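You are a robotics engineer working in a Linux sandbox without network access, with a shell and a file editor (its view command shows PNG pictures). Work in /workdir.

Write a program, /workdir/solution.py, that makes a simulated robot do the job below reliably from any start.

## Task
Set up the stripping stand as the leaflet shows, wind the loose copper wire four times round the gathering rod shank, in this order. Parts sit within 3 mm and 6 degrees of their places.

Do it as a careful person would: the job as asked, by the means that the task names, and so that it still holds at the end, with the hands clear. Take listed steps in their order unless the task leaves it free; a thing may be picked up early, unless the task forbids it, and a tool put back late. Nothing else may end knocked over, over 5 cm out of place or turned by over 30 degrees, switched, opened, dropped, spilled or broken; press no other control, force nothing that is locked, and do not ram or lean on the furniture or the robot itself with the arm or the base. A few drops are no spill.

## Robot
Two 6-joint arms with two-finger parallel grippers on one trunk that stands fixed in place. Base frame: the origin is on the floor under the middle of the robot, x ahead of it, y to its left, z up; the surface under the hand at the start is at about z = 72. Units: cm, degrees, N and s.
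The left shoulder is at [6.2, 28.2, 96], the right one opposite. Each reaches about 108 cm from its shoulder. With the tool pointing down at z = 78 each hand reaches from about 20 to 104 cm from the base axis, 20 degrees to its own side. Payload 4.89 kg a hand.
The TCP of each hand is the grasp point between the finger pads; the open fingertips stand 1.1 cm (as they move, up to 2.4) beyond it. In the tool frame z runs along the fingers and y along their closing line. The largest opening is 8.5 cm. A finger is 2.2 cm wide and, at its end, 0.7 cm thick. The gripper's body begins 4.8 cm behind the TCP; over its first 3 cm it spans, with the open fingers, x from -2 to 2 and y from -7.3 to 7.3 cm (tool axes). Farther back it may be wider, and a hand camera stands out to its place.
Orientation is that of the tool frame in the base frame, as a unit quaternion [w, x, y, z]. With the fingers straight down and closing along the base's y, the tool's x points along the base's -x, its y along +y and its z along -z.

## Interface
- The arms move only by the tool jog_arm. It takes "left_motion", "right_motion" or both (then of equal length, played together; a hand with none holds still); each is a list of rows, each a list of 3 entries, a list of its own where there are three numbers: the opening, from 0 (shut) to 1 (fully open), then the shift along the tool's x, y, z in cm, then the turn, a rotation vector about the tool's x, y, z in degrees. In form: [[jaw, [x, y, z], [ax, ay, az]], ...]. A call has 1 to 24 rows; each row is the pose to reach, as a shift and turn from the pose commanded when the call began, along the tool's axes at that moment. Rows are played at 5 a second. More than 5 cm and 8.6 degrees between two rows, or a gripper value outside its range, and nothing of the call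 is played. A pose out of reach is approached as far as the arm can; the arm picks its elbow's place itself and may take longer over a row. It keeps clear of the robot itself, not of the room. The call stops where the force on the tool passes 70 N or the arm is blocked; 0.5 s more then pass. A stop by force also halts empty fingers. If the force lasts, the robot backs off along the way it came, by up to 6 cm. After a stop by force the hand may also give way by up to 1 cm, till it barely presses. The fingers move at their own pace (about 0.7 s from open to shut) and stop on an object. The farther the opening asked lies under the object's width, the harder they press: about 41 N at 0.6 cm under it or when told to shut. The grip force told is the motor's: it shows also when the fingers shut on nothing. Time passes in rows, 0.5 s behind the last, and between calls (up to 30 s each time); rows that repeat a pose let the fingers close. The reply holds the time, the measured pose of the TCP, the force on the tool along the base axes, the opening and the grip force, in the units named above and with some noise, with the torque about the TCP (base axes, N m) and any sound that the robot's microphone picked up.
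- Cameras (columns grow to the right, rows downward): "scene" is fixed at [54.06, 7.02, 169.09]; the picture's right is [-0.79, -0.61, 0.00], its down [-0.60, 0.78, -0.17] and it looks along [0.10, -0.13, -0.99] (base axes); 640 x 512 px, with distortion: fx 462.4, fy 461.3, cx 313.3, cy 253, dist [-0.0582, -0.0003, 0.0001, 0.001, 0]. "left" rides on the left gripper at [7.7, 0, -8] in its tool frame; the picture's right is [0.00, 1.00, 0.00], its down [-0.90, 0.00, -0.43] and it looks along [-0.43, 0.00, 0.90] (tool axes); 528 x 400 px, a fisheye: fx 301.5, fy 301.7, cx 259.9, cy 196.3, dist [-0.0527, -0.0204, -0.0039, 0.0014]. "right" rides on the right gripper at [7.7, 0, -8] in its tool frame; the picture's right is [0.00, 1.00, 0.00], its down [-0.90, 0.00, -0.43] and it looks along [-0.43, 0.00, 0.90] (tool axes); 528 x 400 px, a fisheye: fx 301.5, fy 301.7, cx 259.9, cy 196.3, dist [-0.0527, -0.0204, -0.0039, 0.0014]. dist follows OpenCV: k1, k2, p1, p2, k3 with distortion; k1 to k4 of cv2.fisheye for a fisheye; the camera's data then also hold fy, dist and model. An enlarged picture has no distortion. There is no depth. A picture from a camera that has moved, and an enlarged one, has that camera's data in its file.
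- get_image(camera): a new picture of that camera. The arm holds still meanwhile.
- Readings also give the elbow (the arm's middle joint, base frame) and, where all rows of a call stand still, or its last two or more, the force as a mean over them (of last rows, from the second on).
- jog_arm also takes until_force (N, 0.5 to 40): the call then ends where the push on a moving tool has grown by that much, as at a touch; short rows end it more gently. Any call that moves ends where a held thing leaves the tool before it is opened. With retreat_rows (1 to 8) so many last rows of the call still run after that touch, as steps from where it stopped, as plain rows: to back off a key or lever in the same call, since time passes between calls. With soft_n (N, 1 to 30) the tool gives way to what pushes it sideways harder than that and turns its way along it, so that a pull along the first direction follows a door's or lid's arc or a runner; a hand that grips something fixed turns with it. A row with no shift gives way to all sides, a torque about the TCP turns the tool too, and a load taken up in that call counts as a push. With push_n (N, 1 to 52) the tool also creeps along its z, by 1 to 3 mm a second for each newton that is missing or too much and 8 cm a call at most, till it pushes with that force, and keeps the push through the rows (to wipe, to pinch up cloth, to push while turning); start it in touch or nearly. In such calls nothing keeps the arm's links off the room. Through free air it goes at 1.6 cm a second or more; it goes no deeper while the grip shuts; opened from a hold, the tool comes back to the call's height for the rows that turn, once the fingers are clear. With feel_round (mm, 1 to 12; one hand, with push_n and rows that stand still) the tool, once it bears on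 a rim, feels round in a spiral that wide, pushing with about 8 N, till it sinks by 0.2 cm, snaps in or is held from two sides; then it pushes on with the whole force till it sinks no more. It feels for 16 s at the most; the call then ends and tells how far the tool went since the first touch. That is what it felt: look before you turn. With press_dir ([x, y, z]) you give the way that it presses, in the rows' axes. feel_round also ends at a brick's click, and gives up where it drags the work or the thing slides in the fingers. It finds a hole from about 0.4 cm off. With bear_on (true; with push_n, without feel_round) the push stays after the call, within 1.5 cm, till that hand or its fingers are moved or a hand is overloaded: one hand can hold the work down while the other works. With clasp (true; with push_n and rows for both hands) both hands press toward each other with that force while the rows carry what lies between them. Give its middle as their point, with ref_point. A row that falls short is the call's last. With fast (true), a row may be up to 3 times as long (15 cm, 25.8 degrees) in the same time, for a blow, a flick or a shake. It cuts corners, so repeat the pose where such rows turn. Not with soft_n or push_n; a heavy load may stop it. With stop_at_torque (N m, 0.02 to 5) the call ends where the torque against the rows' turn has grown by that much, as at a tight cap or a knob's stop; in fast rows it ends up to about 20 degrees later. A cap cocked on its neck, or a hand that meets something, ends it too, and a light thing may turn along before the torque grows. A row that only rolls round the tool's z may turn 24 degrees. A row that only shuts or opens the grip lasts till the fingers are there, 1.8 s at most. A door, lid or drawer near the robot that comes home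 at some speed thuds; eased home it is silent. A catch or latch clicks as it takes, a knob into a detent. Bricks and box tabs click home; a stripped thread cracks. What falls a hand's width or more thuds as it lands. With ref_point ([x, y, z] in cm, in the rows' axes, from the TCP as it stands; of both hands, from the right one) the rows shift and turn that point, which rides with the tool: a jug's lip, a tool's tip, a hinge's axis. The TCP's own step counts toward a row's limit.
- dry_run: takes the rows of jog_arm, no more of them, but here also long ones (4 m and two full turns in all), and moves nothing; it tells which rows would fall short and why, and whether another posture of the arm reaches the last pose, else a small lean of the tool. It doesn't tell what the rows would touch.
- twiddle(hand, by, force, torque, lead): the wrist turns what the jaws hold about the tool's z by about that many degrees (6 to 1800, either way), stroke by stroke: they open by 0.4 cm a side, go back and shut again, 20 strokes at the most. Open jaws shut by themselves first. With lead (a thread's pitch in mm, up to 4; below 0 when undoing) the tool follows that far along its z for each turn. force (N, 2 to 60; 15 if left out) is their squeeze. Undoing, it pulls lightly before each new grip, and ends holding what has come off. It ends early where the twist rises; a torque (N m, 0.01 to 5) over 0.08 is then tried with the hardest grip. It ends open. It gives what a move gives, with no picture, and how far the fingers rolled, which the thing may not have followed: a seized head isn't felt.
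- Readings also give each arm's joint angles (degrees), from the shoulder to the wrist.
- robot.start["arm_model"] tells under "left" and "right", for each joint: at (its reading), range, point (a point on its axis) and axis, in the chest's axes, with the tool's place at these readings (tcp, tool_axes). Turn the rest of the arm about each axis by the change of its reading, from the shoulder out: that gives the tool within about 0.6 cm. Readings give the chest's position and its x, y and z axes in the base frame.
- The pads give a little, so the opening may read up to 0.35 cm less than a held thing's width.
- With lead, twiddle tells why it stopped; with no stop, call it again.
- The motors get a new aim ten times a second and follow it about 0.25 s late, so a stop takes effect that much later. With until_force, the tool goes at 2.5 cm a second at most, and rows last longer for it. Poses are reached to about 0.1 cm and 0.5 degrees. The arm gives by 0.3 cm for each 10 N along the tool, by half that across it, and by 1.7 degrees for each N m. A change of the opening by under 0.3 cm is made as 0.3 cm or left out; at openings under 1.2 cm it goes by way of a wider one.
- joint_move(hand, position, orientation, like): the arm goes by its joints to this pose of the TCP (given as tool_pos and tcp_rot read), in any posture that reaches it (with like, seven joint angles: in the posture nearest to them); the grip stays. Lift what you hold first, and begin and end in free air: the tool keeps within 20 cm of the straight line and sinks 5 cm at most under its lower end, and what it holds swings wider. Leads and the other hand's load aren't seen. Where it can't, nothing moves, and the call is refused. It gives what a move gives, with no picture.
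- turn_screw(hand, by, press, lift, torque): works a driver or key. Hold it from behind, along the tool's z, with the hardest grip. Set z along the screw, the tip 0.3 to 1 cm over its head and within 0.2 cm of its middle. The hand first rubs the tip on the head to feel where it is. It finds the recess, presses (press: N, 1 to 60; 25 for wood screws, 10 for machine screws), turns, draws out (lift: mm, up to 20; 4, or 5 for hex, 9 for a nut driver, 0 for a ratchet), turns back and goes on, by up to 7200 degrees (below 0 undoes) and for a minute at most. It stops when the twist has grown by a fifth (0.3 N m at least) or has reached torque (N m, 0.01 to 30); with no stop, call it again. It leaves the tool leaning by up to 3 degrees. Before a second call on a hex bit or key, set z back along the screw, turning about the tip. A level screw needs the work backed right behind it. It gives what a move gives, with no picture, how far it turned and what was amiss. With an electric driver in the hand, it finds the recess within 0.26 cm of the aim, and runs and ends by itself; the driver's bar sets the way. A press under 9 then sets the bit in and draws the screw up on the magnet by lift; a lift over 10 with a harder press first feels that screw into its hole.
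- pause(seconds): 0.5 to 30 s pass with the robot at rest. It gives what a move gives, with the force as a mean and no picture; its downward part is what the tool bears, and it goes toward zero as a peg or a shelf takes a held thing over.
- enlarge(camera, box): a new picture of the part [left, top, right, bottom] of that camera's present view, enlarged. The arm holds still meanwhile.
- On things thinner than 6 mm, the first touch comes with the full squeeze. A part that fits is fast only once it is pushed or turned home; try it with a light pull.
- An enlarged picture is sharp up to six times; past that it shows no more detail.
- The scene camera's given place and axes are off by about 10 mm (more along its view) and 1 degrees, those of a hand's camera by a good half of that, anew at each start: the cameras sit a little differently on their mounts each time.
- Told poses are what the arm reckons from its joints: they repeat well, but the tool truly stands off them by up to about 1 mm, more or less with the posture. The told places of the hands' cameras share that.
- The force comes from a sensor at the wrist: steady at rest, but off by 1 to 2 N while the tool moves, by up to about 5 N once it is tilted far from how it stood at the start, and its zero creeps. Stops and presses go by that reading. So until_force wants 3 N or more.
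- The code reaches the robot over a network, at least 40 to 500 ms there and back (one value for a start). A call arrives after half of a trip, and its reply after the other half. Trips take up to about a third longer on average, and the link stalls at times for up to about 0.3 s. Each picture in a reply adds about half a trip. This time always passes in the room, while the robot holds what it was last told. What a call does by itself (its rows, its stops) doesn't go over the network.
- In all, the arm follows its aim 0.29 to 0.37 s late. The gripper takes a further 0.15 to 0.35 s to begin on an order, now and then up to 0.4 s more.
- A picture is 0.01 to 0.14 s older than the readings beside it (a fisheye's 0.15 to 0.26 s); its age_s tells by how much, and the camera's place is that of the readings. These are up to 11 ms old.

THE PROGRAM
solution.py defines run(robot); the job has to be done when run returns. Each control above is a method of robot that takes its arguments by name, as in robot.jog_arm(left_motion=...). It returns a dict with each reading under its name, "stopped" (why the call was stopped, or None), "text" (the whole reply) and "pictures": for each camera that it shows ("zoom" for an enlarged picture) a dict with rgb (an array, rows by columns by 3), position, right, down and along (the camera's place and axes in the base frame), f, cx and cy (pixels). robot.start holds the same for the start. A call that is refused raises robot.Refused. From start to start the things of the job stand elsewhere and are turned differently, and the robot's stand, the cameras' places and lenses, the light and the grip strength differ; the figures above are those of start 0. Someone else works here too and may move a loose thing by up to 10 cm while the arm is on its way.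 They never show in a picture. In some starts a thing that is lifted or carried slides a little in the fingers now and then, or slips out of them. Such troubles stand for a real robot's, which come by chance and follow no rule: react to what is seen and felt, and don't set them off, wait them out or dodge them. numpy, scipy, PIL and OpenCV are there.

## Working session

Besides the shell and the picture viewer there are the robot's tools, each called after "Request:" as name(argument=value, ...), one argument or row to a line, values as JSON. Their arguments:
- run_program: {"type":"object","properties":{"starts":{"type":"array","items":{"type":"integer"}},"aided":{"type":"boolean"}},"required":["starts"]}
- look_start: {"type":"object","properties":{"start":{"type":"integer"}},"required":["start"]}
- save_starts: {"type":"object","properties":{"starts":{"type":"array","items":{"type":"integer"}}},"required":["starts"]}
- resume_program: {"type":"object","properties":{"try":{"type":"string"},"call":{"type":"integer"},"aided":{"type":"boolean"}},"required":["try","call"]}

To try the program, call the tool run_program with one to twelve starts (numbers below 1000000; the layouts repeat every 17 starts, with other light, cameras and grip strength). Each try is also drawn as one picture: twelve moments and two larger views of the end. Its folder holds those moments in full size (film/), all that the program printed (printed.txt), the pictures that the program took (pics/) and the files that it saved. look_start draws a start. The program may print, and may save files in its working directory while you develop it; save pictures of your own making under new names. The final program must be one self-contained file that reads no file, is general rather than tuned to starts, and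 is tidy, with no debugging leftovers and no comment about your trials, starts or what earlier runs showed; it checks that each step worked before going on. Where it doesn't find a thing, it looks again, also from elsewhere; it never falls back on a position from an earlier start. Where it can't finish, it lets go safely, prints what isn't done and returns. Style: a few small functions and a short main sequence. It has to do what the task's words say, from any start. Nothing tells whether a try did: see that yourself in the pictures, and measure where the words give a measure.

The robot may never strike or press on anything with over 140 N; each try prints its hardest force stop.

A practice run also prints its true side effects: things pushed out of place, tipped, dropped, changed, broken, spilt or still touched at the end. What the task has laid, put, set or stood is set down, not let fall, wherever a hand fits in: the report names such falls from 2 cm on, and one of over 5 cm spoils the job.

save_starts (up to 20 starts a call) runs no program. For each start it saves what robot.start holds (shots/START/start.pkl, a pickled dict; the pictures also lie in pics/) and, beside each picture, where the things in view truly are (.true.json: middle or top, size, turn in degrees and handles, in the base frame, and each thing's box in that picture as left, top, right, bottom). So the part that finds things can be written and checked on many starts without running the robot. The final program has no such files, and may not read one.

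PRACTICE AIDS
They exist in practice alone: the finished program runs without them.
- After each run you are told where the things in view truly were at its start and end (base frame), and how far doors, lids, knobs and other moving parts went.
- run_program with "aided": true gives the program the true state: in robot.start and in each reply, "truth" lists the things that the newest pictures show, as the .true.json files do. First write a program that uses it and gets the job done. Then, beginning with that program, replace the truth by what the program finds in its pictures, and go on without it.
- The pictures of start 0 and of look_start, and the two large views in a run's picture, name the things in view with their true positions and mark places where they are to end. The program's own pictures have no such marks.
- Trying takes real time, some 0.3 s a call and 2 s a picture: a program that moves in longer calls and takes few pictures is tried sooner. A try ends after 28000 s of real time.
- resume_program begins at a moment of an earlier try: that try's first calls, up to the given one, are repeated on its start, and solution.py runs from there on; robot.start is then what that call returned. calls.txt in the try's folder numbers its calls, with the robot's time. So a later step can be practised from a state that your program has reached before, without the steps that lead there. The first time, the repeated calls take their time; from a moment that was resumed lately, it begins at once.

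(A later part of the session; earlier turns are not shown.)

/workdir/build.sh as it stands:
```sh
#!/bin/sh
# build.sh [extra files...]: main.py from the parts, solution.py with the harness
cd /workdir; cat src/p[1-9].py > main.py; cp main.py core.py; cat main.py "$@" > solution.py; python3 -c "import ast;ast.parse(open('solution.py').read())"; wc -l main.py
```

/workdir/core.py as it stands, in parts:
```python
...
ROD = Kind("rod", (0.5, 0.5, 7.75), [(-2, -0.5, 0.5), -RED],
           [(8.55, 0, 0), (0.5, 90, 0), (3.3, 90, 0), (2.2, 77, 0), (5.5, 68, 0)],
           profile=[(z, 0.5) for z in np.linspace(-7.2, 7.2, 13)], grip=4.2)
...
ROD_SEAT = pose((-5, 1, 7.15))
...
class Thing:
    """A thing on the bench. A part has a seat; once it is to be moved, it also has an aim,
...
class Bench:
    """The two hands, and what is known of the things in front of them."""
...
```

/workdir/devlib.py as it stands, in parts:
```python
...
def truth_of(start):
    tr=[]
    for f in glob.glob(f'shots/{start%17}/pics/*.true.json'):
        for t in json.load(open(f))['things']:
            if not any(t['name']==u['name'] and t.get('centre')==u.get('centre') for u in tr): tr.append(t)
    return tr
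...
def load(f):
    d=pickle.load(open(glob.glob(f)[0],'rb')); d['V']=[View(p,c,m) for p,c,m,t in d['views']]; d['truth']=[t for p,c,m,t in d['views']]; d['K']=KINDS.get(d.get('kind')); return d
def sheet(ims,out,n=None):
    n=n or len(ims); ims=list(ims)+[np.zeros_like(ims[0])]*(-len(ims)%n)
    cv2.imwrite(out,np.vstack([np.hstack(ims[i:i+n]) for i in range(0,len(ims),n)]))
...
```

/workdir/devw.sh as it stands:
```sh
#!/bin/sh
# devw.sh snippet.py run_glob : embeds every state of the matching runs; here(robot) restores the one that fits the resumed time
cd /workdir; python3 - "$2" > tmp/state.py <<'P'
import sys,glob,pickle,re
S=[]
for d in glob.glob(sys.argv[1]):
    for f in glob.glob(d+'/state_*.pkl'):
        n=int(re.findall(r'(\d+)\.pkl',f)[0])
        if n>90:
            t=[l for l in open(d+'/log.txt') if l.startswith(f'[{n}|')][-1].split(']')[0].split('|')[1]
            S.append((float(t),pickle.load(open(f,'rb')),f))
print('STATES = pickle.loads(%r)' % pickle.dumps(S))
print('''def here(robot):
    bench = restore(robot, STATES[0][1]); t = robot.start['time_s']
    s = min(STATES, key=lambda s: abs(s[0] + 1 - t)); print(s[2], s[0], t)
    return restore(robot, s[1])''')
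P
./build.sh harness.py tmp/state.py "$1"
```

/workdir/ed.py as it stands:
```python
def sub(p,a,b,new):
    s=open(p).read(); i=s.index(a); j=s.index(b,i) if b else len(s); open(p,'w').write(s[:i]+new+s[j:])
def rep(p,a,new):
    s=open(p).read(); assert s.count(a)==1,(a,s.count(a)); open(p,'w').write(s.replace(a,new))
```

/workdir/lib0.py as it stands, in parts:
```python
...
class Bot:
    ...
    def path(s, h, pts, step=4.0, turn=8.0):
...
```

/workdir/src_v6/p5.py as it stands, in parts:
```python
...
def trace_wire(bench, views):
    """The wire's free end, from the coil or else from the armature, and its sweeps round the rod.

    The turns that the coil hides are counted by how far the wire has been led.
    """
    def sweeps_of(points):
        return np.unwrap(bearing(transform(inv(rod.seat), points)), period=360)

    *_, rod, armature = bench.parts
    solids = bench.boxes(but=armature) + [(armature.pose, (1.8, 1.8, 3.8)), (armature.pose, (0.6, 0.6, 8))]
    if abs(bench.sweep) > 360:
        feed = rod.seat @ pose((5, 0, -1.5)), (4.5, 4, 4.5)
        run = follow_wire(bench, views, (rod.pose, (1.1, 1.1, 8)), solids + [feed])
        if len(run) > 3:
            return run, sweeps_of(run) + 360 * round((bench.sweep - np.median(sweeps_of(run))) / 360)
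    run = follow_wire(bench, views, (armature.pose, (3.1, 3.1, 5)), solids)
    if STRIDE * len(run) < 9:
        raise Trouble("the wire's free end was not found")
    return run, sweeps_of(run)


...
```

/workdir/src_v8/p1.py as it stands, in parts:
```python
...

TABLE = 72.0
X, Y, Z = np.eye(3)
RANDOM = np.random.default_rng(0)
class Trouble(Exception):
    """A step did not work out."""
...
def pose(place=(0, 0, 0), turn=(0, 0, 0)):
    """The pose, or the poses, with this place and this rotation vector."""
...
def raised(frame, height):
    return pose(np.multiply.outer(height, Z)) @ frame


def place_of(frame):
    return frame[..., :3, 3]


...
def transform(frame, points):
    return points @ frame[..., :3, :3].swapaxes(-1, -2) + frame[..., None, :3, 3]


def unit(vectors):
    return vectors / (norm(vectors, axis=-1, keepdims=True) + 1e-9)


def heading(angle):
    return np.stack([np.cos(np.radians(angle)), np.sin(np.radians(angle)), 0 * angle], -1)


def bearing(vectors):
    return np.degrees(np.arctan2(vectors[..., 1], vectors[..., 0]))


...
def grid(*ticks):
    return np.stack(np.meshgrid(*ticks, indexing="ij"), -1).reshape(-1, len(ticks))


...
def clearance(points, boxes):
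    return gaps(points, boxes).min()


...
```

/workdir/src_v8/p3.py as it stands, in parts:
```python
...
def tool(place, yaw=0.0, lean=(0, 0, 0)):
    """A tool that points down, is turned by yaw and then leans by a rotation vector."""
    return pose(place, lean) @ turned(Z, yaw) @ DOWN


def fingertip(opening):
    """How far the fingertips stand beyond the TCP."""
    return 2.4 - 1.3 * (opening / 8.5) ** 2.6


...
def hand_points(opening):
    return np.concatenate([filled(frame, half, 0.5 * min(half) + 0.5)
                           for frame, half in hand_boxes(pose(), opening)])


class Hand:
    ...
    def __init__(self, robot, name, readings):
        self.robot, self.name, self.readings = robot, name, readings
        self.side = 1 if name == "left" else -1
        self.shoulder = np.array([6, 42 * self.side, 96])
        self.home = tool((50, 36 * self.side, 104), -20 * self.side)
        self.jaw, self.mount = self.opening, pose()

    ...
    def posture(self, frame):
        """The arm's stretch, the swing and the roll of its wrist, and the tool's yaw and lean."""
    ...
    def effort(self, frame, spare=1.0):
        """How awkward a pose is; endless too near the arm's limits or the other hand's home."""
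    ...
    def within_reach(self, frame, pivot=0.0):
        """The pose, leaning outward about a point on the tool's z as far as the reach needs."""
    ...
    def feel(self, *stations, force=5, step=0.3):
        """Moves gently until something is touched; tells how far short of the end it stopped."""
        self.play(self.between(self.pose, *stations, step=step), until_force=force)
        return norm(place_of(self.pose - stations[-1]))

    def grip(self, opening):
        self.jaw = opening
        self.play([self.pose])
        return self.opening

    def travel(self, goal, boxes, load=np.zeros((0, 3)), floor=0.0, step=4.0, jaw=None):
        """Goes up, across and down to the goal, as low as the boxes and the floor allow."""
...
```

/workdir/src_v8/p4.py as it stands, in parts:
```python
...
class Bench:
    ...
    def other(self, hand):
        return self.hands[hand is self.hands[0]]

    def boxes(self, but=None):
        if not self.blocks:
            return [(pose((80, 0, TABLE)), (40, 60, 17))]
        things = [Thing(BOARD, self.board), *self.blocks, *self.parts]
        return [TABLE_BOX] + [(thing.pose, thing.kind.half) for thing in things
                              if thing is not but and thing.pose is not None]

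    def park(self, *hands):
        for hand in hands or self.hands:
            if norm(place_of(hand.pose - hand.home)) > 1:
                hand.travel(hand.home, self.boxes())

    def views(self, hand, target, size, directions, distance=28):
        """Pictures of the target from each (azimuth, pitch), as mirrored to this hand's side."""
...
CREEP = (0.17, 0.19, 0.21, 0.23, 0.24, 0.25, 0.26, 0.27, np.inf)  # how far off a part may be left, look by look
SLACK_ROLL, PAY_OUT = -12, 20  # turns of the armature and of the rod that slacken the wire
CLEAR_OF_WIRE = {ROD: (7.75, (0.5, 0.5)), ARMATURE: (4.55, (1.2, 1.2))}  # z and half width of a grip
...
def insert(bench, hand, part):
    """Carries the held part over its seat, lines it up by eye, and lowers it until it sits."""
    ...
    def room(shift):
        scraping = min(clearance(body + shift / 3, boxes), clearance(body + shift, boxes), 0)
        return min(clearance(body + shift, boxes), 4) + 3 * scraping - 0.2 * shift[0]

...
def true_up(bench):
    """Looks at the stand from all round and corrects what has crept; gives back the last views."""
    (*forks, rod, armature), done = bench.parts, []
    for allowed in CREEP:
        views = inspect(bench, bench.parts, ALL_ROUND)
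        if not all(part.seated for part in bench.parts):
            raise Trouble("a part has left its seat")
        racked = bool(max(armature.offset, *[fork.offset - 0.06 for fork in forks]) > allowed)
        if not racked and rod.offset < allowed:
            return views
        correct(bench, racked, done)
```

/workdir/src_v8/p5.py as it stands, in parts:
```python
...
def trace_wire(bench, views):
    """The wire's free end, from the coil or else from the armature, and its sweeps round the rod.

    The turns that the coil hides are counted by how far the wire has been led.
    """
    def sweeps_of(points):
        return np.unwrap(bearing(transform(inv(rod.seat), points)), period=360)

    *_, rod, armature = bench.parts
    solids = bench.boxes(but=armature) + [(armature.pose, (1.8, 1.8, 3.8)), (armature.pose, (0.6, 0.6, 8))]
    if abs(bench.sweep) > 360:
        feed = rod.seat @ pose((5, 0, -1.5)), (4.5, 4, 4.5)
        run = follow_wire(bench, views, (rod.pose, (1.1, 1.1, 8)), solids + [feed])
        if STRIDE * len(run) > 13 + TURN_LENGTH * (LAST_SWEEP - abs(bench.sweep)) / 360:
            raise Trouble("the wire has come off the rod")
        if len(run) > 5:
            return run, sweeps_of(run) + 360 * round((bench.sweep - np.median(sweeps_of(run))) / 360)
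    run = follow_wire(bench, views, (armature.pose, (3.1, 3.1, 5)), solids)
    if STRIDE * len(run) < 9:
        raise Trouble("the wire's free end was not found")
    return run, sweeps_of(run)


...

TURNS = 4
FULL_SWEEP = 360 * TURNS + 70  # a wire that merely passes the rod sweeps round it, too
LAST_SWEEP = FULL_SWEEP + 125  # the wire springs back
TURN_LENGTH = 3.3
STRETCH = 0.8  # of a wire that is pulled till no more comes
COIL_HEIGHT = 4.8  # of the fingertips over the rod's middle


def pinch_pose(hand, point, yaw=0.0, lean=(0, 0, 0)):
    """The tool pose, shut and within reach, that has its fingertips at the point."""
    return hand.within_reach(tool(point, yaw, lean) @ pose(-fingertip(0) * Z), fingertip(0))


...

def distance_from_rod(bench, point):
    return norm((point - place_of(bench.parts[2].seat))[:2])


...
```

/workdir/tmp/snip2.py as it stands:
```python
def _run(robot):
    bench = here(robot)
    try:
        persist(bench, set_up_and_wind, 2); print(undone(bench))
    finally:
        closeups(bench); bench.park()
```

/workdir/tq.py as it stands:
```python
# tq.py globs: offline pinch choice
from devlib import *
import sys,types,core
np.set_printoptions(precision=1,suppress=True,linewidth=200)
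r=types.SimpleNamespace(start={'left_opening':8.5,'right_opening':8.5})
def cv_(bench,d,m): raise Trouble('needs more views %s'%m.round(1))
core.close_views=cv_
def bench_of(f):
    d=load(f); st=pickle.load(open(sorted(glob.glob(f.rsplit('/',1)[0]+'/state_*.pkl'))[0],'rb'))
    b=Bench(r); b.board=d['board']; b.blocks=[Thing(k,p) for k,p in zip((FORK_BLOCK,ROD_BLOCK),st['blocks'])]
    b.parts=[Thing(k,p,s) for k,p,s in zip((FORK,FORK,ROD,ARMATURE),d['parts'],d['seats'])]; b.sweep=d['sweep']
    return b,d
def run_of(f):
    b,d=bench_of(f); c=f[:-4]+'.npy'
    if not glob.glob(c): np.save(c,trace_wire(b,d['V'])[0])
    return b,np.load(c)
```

View /workdir/tmp/a.png

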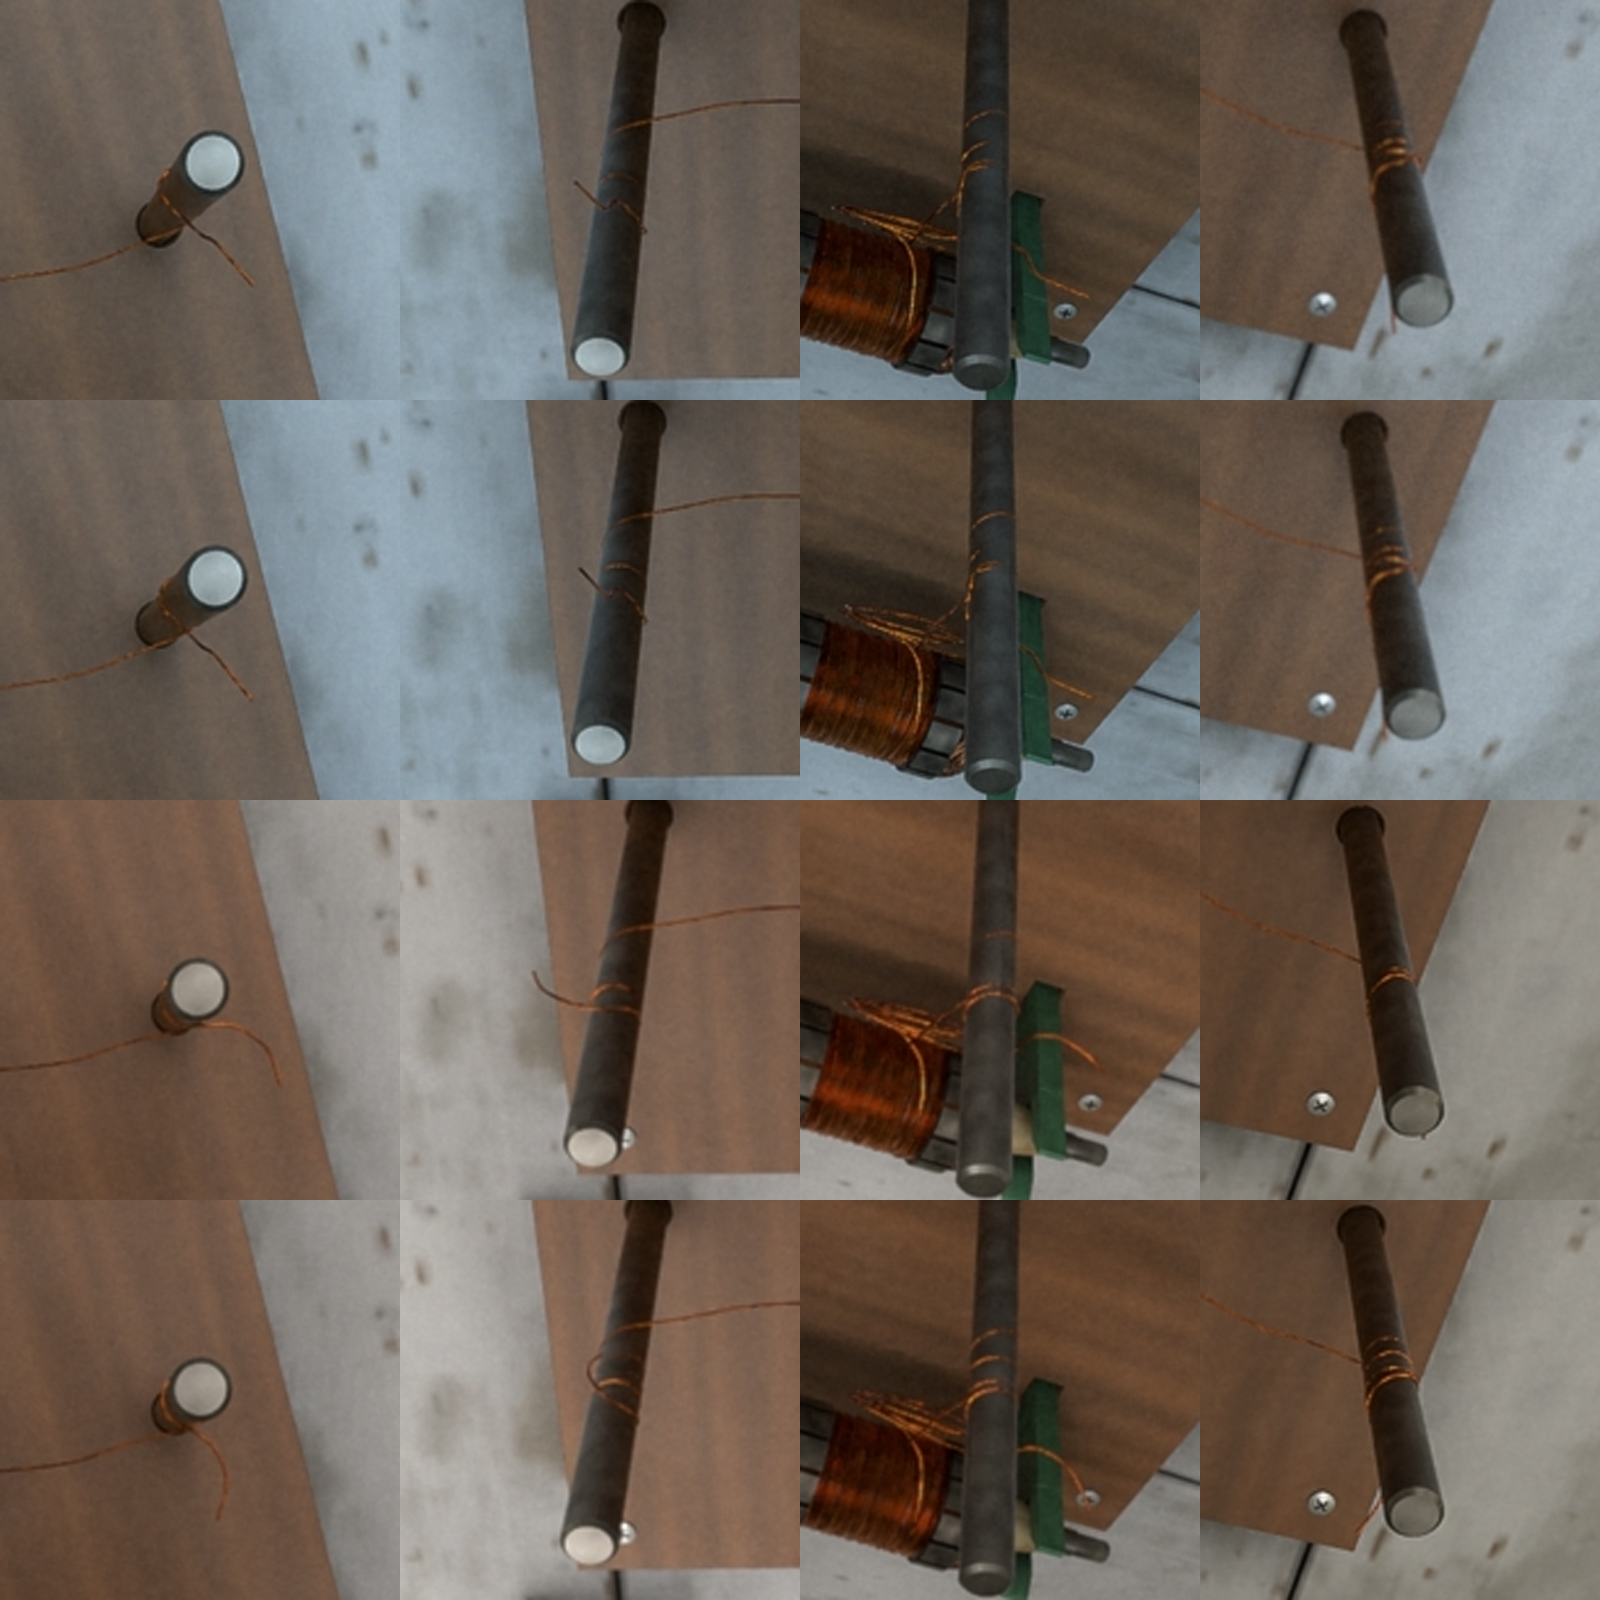

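```bash
cd /workdir && cat > tmp/e.py <<'E'
import sys; sys.path.insert(0,'/workdir')
from ed import *
p='src/p5.py'
sub(p,'def pinch_pose(','def distance_from_rod(','''def pinches(run, i):
    """Tool poses whose fingertips shut on the wire at its point i, and how unwelcome each is.

    The fingers should slant along the wire, so that it leaves them at their end.
    """
    way = unit(run[min(i + 3, len(run) - 1)] - run[max(i - 3, 0)])
    *lean, flip, aside, depth = grid(*[range(-40, 41, 8)] * 2, [0], (0, 180), (0, -0.6, 0.6), (0.35, 0.05)).T
    lean = np.transpose(lean)
    way = way @ pose(turn=lean)[:, :3, :3]
    frames = tool(run[i] - np.outer(depth, Z), bearing(way) + flip, lean)
    lack = 35 - np.degrees(np.arcsin(way[:, 2]))
    return (frames @ pose(np.outer(aside, X) - fingertip(0) * Z),
            np.maximum(lack / 4, -lack / 20) + 8 * abs(aside) - 20 * depth + 0.02 * flip - 2 * i)


def plan_pinch(bench, run):
    """Chooses the hand, the pose and the point of the wire, as near to its tip as there is room."""
    options, solids = [], bench.solids()
    for hand in bench.hands:
        strain = 2 * hand.effort(np.array(round_rod(bench, hand, [0, 90, 270], 16)), -9).max()
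        for i in range(max(len(run) - 4, 2), 1, -2):
            frames, drawback = pinches(run, i)
            efforts = hand.effort(frames, 0) + strain + drawback
            options += [(efforts[k], hand, frames[k], i) for k in np.flatnonzero(np.isfinite(efforts))]
    for _, hand, frame, i in sorted(options, key=lambda option: option[0]):
        bodies = (transform(raised(frame, height), hand_points(opening))
                  for height, opening in ((0, PINCH), (0, 0), (2.5, PINCH), (5, PINCH)))
        if all(clearance(body, solids[2:]) > 0.1 and clearance(body, solids[:2]) > -0.1 for body in bodies):
            return hand, frame, i
    raise Trouble("there is no room to pinch the wire")


def pinch(bench, run):
    """Pinches the wire; tells with which hand and where."""
    hand, frame, i = plan_pinch(bench, run)
    bench.park(bench.other(hand))
    hand.travel(hand.within_reach(raised(frame, 7)), bench.boxes(), jaw=PINCH)
    hand.feel(frame, force=6, step=0.5)
    hand.grip(0)
    return hand, i


def round_rod(bench, hand, sweeps, radii):
    """Tool poses that have the fingertips at these sweeps and distances from the rod.

    The fingers slant toward the rod, so that the wire slips under their end and cannot ring them.
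    Past the fourth turn the hand is upright and turns along: with their edges toward the rod,
    the fingers can come nearer to it.
    """
    rod, sweeps = bench.parts[2].seat, np.array(sweeps)
    yaws = np.clip(sweeps - np.clip(sweeps, -360 * TURNS, 360 * TURNS), -150 - 25 * hand.side, 150 - 25 * hand.side)
    outward = heading(sweeps + bearing(rod[:3, 0]))
    leans = np.clip((360 * TURNS - abs(sweeps)) / 5, 0, SLANT)[:, None] * np.cross(Z, outward)
    nearest = 1.65 / np.maximum(abs((outward * heading(yaws)).sum(1)), 0.69)
    points = place_of(rod) + np.clip(radii, nearest, 17.5)[:, None] * outward + COIL_HEIGHT * Z
    return [hand.within_reach(frame, fingertip(0)) for frame in tool(points, yaws, leans) @ pose(-fingertip(0) * Z)]


''')
rep(p,"COIL_HEIGHT = 4.8  # of the fingertips over the rod's middle\n","COIL_HEIGHT = 4.8  # of the fingertips over the rod's middle\nSLANT = 18  # of the fingers toward the rod\nPINCH = 2.0  # the opening that goes over the wire\n")
rep(p,"    solids = bench.boxes(but=armature) + [(armature.pose, (1.8, 1.8, 3.8)), (armature.pose, (0.6, 0.6, 8))]\n","    solids = bench.solids()\n")
rep(p,"if len(run) > 5:","if len(run) > 3:")
p='src/p4.py'
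rep(p,'''    def park(self, *hands):''','''    def solids(self):
        """Like the boxes, but closer to the armature's shape."""
        armature = self.parts[-1]
        return self.boxes(but=armature) + [(armature.pose @ pose(z * Z), (radius, radius, half))
                                           for z, radius, half in ((0, 1.8, 3.8), (0.7, 1.15, 5.2), (0, 0.5, 7.8))]

    def park(self, *hands):''')
rep(p,"SLACK_ROLL, PAY_OUT = -12, 20","SLACK_ROLL, PAY_OUT = -20, 20")
rep(p,'''    """Looks at the stand from all round and corrects what has crept; gives back the last views."""
''','''    """Looks at the stand from all round and, unless the wire is half wound, corrects what has
    crept. Gives back the last views."""
''')
rep(p,"    for allowed in CREEP:\n","    for allowed in CREEP[-1:] if 0 < abs(bench.sweep) < 360 * TURNS else CREEP:\n")
rep('src/p3.py',"tool((50, 36 * self.side, 104), -20 * self.side)","tool((48, 44 * self.side, 104), -20 * self.side)")
rep('src/p5.py',"TURNS = 4\n","")
rep('src/p1.py',"TABLE = 72.0\n","TURNS = 4\nTABLE = 72.0\n")
E
python3 tmp/e.py; ./build.sh; cat > tmp/t1.py <<'E'
import sys; sys.path.insert(0,'/workdir')
from tq import *
for f in sorted(sum([glob.glob(g) for g in sys.argv[1:]],[])):
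    try:
        b,run=run_of(f); t=time.time(); hand,frame,i=plan_pinch(b,run); p=hand.posture(frame)
        way = unit(run[min(i + 3, len(run) - 1)] - run[max(i - 3, 0)])
        print(f[5:],place_of(b.board)[:2],hand.name,(len(run)-i)/4,f'yaw {p[3]:.0f} lean',p[4].round()[:2],'at',transform(inv(frame),run[[i]])[0],'way',way@frame[:3,:3],f'{time.time()-t:.1f}s')
    except Trouble as e: print(f[5:],e)
E
python3 tmp/t1.py 'runs/051_*/*wire.pkl' 'runs/033_*/f02?_wire.pkl'
python3 - <<'E'
import sys; sys.path.insert(0,'/workdir')
from devlib import *
top={}
for s in range(17):
    for t in truth_of(s):
        c=t.get('centre') or t.get('top'); 
        if c and t.get('size'): top[t['name']]=max(top.get(t['name'],0), round(c[2]+t['size'][2]/2*('centre' in t),1))
print(sorted(top.items(),key=lambda x:-x[1])[:8])
E
```

```text
1203 main.py
033_start53/f029_wire.pkl [73.8 -5.1] right 1.0 yaw 37 lean [ 0. -8.] at [-0.  -0.   2.1] way [-0.8  0.  -0.6] 0.2s
033_start54/f027_wire.pkl [68.8  4.9] left 1.0 yaw 46 lean [ 8. -0.] at [-0.   0.   2.1] way [-0.8 -0.  -0.6] 0.2s
033_start56/f026_wire.pkl [73.8  0. ] left 1.0 yaw 37 lean [ 0. -8.] at [-0.  -0.   2.1] way [-0.8  0.  -0.6] 0.2s
033_start57/f025_wire.pkl [73.8 -0. ] left 3.5 yaw 15 lean [-16.  -0.] at [-0.6 -0.1  2.1] way [-1.  -0.  -0.1] 4.1s
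033_start58/f025_wire.pkl [78.7  0. ] left 1.0 yaw 36 lean [ 0. -8.] at [-0.  -0.   2.1] way [-0.8 -0.  -0.6] 0.2s
033_start60/f029_wire.pkl [78.8 -5. ] right 1.0 yaw 31 lean [ 0. -8.] at [-0.  -0.   2.1] way [-0.7  0.  -0.8] 0.1s
033_start61/f025_wire.pkl [68.9 -5. ] right 1.0 yaw 35 lean [ 0. -8.] at [-0.  -0.   2.1] way [-0.7  0.  -0.7] 0.2s
033_start62/f025_wire.pkl needs more views [87.5  7.3 79.3]
033_start65/f027_wire.pkl [73.8 -5. ] right 1.0 yaw 36 lean [ 0. -8.] at [-0.  -0.   2.1] way [-0.8  0.  -0.6] 0.2s
033_start67/f027_wire.pkl [78.7 -5.1] right 1.0 yaw 44 lean [ 8. -0.] at [-0.   0.   2.1] way [-0.8 -0.  -0.6] 0.2s
051_start68/f047_wire.pkl [73.8 -5. ] right 1.0 yaw 45 lean [ 0. -8.] at [-0.  -0.   2.1] way [-0.8  0.  -0.6] 0.2s
051_start68/f056_wire.pkl needs more views [64.7 -9.8 85.7]
051_start69/f044_wire.pkl needs more views [78.8 -2.1 76.1]
051_start72/f025_wire.pkl [83.8 -0.1] left 1.0 yaw 36 lean [ 0. -8.] at [-0.  -0.   2.1] way [-0.8 -0.  -0.6] 0.2s
051_start72/f036_wire.pkl needs more views [76.6 -4.2 87. ]
051_start74/f027_wire.pkl [73.8 -0. ] left 3.0 yaw -23 lean [-32. -16.] at [-0.8 -0.1  2.1] way [-0.8  0.  -0.6] 4.9s
051_start74/f028_wire.pkl [73.8 -0. ] left 3.0 yaw -25 lean [-32.  -8.] at [-0.7 -0.1  2.1] way [-0.8  0.  -0.7] 4.7s
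051_start74/f029_wire.pkl [73.8 -0. ] left 3.0 yaw -32 lean [-40.  -8.] at [-0.8 -0.2  2.1] way [-0.8 -0.  -0.6] 4.9s
051_start76/f025_wire.pkl [ 73.8 -10.1] right 1.0 yaw 37 lean [ 0. -8.] at [-0.  -0.   2.1] way [-0.8 -0.  -0.6] 0.2s
051_start76/f035_wire.pkl [ 73.8 -10.1] right 1.0 yaw -84 lean [ 0. -0.] at [-0.   0.   2.1] way [-0.8 -0.  -0.7] 0.0s
051_start79/f025_wire.pkl needs more views [87.6  7.4 79.5]
051_start79/f037_wire.pkl [83.8 -5. ] right 0.75 yaw 104 lean [ 0. -8.] at [ 0.6 -0.   2.1] way [-0.8 -0.  -0.6] 0.1s
051_start79/f040_wire.pkl [83.8 -5. ] right 0.75 yaw 102 lean [ 0. -8.] at [ 0.6 -0.   2.1] way [-0.8 -0.  -0.6] 0.1s
051_start80/f025_wire.pkl [73.8  0. ] left 1.0 yaw 35 lean [ 0. -8.] at [-0.  -0.   2.1] way [-0.8 -0.  -0.6] 0.2s
051_start80/f033_wire.pkl [73.8  0. ] left 1.0 yaw -72 lean [-8. -8.] at [-0.1  0.   2.1] way [-0.8  0.  -0.6] 0.0s
051_start81/f030_wire.pkl [68.7 -5.1] right 1.0 yaw 40 lean [ 0. -0.] at [ 0.  -0.   2.1] way [-0.8 -0.  -0.6] 0.2s
051_start81/f042_wire.pkl needs more views [54.4 -8.8 85.7]
051_start81/f051_wire.pkl [68.7 -5.1] right 1.0 yaw -66 lean [ 0. -0.] at [0.  0.  2.1] way [-0.5  0.  -0.9] 0.0s
051_start91/f044_wire.pkl [73.7 -0. ] left 2.5 yaw -17 lean [-40.  16.] at [-0.6 -0.2  2.1] way [-0.8  0.  -0.6] 2.1s
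051_start91/f045_wire.pkl [73.7 -0. ] right 1.0 yaw -28 lean [32. 32.] at [0.2 0.1 2.2] way [-0.9 -0.  -0.4] 0.2s
051_start91/f056_wire.pkl [73.7 -0. ] right 1.0 yaw 86 lean [-8. -0.] at [ 0.  -0.   2.1] way [-0.8 -0.  -0.6] 0.0s
051_start96/f025_wire.pkl needs more views [87.4  7.5 79.5]
051_start96/f035_wire.pkl [83.8 -5. ] right 0.75 yaw 102 lean [ 0. -0.] at [ 0.6 -0.   2.1] way [-0.8  0.  -0.6] 0.1s
051_start96/f039_wire.pkl [83.8 -5. ] right 1.0 yaw 71 lean [ 0. -8.] at [ 0.6 -0.   2.1] way [-0.8 -0.  -0.6] 0.1sTraceback (most recent call last):
  File "<stdin>", line 7, in <module>
IndexError: list index out of range
```

```bash
cd /workdir && python3 - <<'E'
import sys; sys.path.insert(0,'/workdir')
from devlib import *
top={}
for s in range(17):
    for t in truth_of(s):
        c=t.get('centre') or t.get('top')
        if c: top[t['name']]=max(top.get(t['name'],(0,)), (c[2],t.get('size'),c[:2]),key=lambda x:x[0])
for x in sorted(top.items(),key=lambda x:-x[1][0])[:12]: print(x)
sheet([cv2.resize(cv2.imread(glob.glob(f'shots/{s}/pics/*scene.png')[0]),(400,320),interpolation=cv2.INTER_AREA) for s in range(16)],'tmp/a.png',4)
E
mkdir -p tmp/sel && rm -rf tmp/sel/* && for x in 051_start69:201 051_start74:146; do d=${x%:*}; mkdir tmp/sel/$d; cp runs/$d/log.txt runs/$d/state_${x#*:}.pkl tmp/sel/$d; done; ./devw.sh tmp/snip2.py 'tmp/sel/*'
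```

```text
('leaflet', (85.3, [42.0, 19.3, 26.5], [97.7, -19.7]))
('gathering rod', (80.5, [1.0, 1.0, 15.5], [86.5, 11.1]))
('gathering rod shank', (80.5, [11.4, 1.0], [86.5, 11.1]))
('stand fork', (77.2, [0.8, 2.6, 8.4], [70.8, -25.5]))
('loose copper wire', (73.9, None, [67.5, 17.5]))
('scorched armature', (73.8, [15.5, 3.6, 3.6], [70.3, 22.6]))
('rod block', (73.4, [7.0, 7.0, 2.8], [86.5, 11.1]))
('slotted block', (73.1, [10.0, 6.0, 2.2], [72.2, -27.6]))
1203 main.py
```

View /workdir/tmp/a.png

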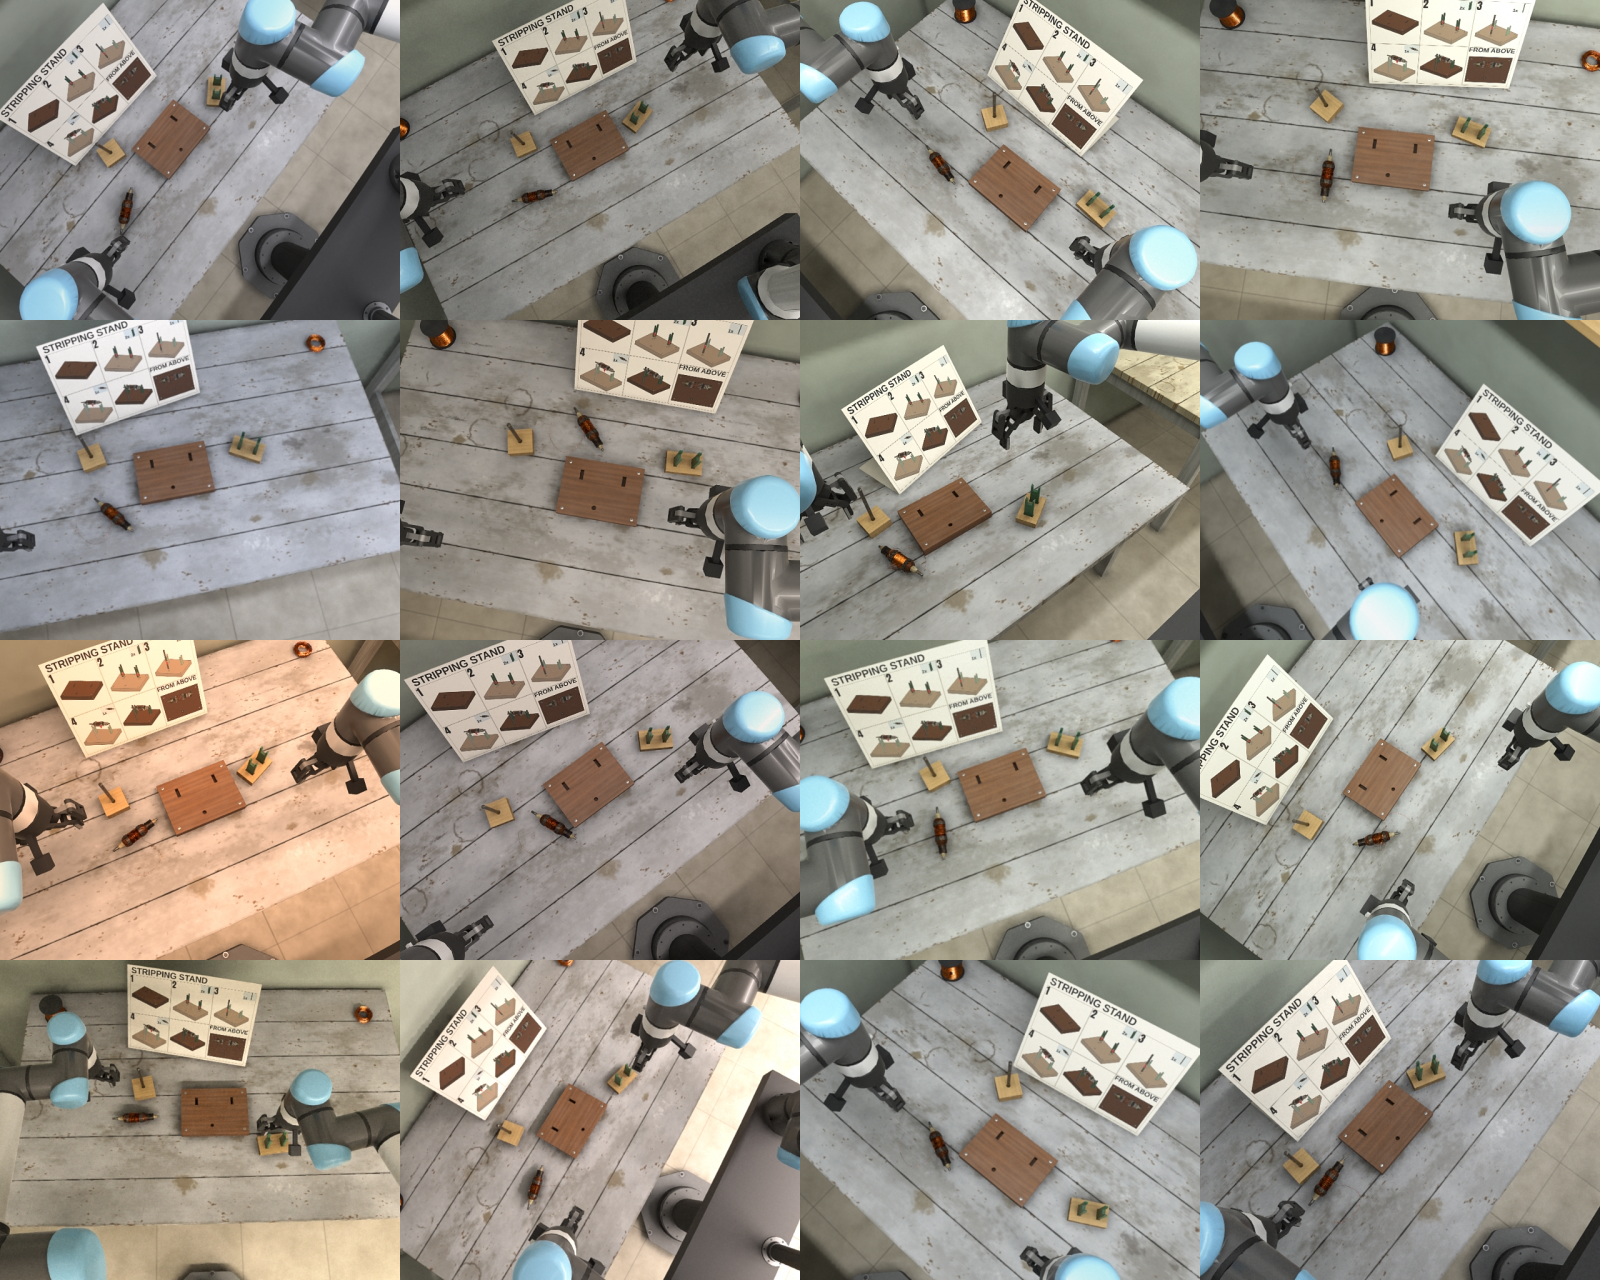

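```bash
cd /workdir && cat > tmp/t3.py <<'E'
import sys; sys.path.insert(0,'/workdir')
from tq import *
import re
B={}
for f in glob.glob('runs/*/state_*.pkl'):
    s=int(re.findall(r'start(\d+)',f)[0])%17
    if s not in B: B[s]=pickle.load(open(f,'rb'))['board']
for s in range(17):
    t=[t for t in truth_of(s) if t['name']=='leaflet'][0]
    if s not in B: print(s,t['centre'],t['yaw'],'no board'); continue
    b=Bench(r); b.board=B[s]; b.parts=[None,None,Thing(ROD,None,B[s]@ROD_SEAT)]
    box=(pose(t['centre'],t['yaw']*Z),np.array(t['size'])/2)
    out=[]
    for h in b.hands:
        F=np.array(round_rod(b,h,np.arange(0,360,15),17.5))
        out+=[round(clearance(transform(F,hand_points(0)),[box]),1),h.posture(F[0])[4].round()[:2],round(2*h.effort(F[[0,6,18]],-9).max(),1), round(norm((F@(0,0,-25,1))[:,:2]-b.other(h).home[:2,3],axis=1).min())]
    print(s,t['centre'],t['yaw'],place_of(B[s])[:2],*out)
E
python3 tmp/t3.py
```

```text
Traceback (most recent call last):
  File "/workdir/tmp/t3.py", line 9, in <module>
    t=[t for t in truth_of(s) if t['name']=='leaflet'][0]
      ~~~~~~~~~~~~~~~~~~~~~~~~~~~~~~~~~~~~~~~~~~~~~~~~^^^
IndexError: list index out of range
```

```bash
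cd /workdir && python3 - <<'E'
from ed import *
rep('tmp/t3.py',"t=[t for t in truth_of(s) if t['name']=='leaflet'][0]","""t=[t for t in truth_of(s) if t['name']=='leaflet']
    if not t:
        for f in glob.glob('runs/0[35]*/f001_search.pkl'):
            if int(re.findall(r'start(\\d+)',f)[0])%17==s: t+=[t for v in pickle.load(open(f,'rb'))['views'] for t in v[3] or [] if t['name']=='leaflet']
    if not t: print(s,'none'); continue
    t=t[0]""")
E
python3 tmp/t3.py
```

```text
0 none
1 [97.7, -19.7, 85.3] -90.0 [ 68.8 -10. ] 1.6 [-10.   3.] 5.4 13 -0.6 [ 1. 16.] 2.4 29
2 none
3 none
4 none
5 none
6 none
7 none
8 none
9 none
10 [96.3, 8.6, 85.3] -93.0 [68.9 -5. ] -0.9 [-7.  7.] 4.3 18 -2.1 [ 3. 13.] 3.1 25
11 none
12 [104.6, 7.2, 85.3] -102.0 [73.8 -0. ] 2.6 [-8.  2.] 3.2 24 0.2 [9. 1.] 3.4 22
13 none
14 none
15 [100.2, -1.8, 85.3] -89.0 [73.8 -0. ] -0.7 [-8.  2.] 3.2 24 -0.2 [9. 1.] 3.4 22
16 none
```

```bash
cd /workdir && python3 - <<'E'
from ed import *
rep('src/p5.py',"[0, 90, 270], 16)), -9).max()","[0, 120, 240], 16)), -1).max()")
E
./devw.sh tmp/snip2.py 'tmp/sel/*'; sed -n '199,203p' runs/051_start69/calls.txt | cut -c1-100
```

```text
1203 main.py
199 444.9 s jog_arm
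200 446.7 s jog_arm
201 446.8 s enlarge
202 457.6 s jog_arm
203 462.1 s jog_arm
```

Request:
resume_program(
  try="051_start69",
  call=201,
  aided=true,
)

```text
start 69: the program ran to its end; ended at 939 s after 166 calls; force stops 0; side effects: none; picture: runs/052_start69/film.png
truly, at the start (base frame, cm): stand fork middle [68.5, -27.3, 77.2], turned -68.0 degrees; stand fork middle [70.4, -31.9, 77.2], turned -68.0 degrees; gathering rod middle [80.2, 9.3, 80.5], turned -95.0 degrees; scorched armature middle [62.6, 14.3, 73.8], turned -107.0 degrees; loose copper wire middle [61.0, 15.5, 73.4]; gathering rod shank top [80.2, 9.3, 80.5], turned -95.0 degrees; slotted block middle [69.4, -29.6, 73.1], turned -68.0 degrees; rod block middle [80.2, 9.3, 73.4], turned -95.0 degrees; leaflet middle [97.7, -19.7, 85.3], turned -90.0 degrees
truly, at the end (base frame, cm): stand fork middle [72.3, -4.1, 77.0], turned -90.0 degrees; stand fork middle [72.3, -15.9, 77.0], turned -90.0 degrees; gathering rod middle [63.8, -9.0, 80.6], turned -144.0 degrees; scorched armature middle [72.2, -9.6, 79.6], turned -90.0 degrees; loose copper wire middle [69.6, -8.6, 80.6]; gathering rod shank top [63.8, -9.0, 80.6], turned -31.0 degrees; slotted block middle [69.4, -29.6, 73.1], turned -68.0 degrees
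tmp/sel/051_start69/state_201.pkl 447.0 447.9
[22|494] * seen 0.08,-0.01 0.07,-0.01 -0.02,0.01 0.00,0.00 true 0.02,0.03 0.02,-0.00
[42|549] * trace1 len 18.75 sweep -10..25 tip [15.1  7.  -4.5]
[52|591] * drawn start 23 loose 6.1 -> [200.   17.1] [0.6, 0.0, -0.6]
[97|772] * seen 0.09,0.03 0.08,-0.05 0.37,-0.09 -0.14,-0.07 true 0.42,-0.07 -0.08,-0.10
[126|836] * seen 0.11,0.02 0.06,-0.07 0.40,0.02 -0.16,-0.07 true 0.42,0.03 -0.08,-0.10
[155|901] * seen 0.07,0.03 0.08,-0.06 0.03,0.05 -0.14,-0.06 true 0.02,0.03 -0.08,-0.10
[155|901] * trace11 len 3.75 sweep 1553..1555 tip [-1.8  3.9  5.1]
[]
[166|939] end real 1125s pictures 53
```

Request:
resume_program(
  try="051_start74",
  call=146,
  aided=true,
)

```text
start 74: the program ran to its end; ended at 985 s after 204 calls; force stops 0; side effects: none; picture: runs/053_start74/film.png
truly, at the start (base frame, cm): stand fork middle [59.1, -19.2, 77.2], turned -58.0 degrees; stand fork middle [61.7, -23.4, 77.2], turned -58.0 degrees; gathering rod middle [83.2, 17.9, 80.5], turned -80.0 degrees; scorched armature middle [67.5, 17.2, 73.8], turned 21.0 degrees; loose copper wire middle [67.5, 17.5, 73.9]; gathering rod shank top [83.2, 17.9, 80.5], turned -76.0 degrees; slotted block middle [60.4, -21.3, 73.1], turned -58.0 degrees; rod block middle [83.2, 17.9, 73.4], turned -80.0 degrees
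truly, at the end (base frame, cm): stand fork middle [77.3, 5.9, 77.0], turned -90.0 degrees; stand fork middle [77.3, -5.9, 77.0], turned -90.0 degrees; gathering rod middle [68.8, 1.0, 80.6], turned -109.0 degrees; scorched armature middle [77.2, 0.5, 79.6], turned -90.0 degrees; loose copper wire middle [75.3, 0.6, 80.9]; gathering rod shank top [68.8, 1.0, 80.6], turned -170.0 degrees; slotted block middle [60.4, -21.3, 73.1], turned -58.0 degrees
tmp/sel/051_start74/state_146.pkl 366.0 367.7
[22|416] * seen 0.09,-0.04 0.10,-0.01 -0.00,0.03 0.02,0.05 true 0.03,0.03 0.13,0.02
[22|416] * trace1 len 17.5 sweep -21..35 tip [8.6 5.9 0.7]
[30|455] * drawn start 40 loose 7.0 -> [110.   9.] [-0.1, -0.3, 0.2]
[52|503] * seen 0.05,-0.00 0.06,-0.10 -0.00,0.04 -0.04,-0.28 true 0.03,0.03 0.03,-0.28
[82|576] * seen 0.03,0.01 0.09,0.05 0.00,0.03 -0.06,-0.09 true 0.03,0.03 0.03,-0.08
[82|576] * trace3 len 17.0 sweep -26..36 tip [ 8.4  6.  -0.3]
[89|610] * drawn start 43 loose 7.0 -> [110.    8.8] [1.1, -1.1, -0.4]
[111|658] * seen 0.02,-0.02 0.12,-0.11 -0.01,0.02 0.08,-0.25 true 0.03,0.03 0.13,-0.28
[141|731] * seen 0.05,-0.01 0.12,0.06 -0.02,0.02 0.04,0.03 true 0.03,0.03 0.13,0.02
[141|731] * trace5 len 18.5 sweep -24..69 tip [3.4 8.8 3.6]
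[149|765] * drawn start 73 loose 11.4 -> [200.   17.1] [0.6, 0.7, -0.7]
[193|945] * seen 0.04,0.06 0.09,-0.01 0.05,0.05 -0.14,0.06 true 0.03,0.03 -0.07,0.02
[193|945] * trace13 len 4.25 sweep 1557..1574 tip [-3.   3.   5.5]
[]
[204|985] end real 1124s pictures 61
```

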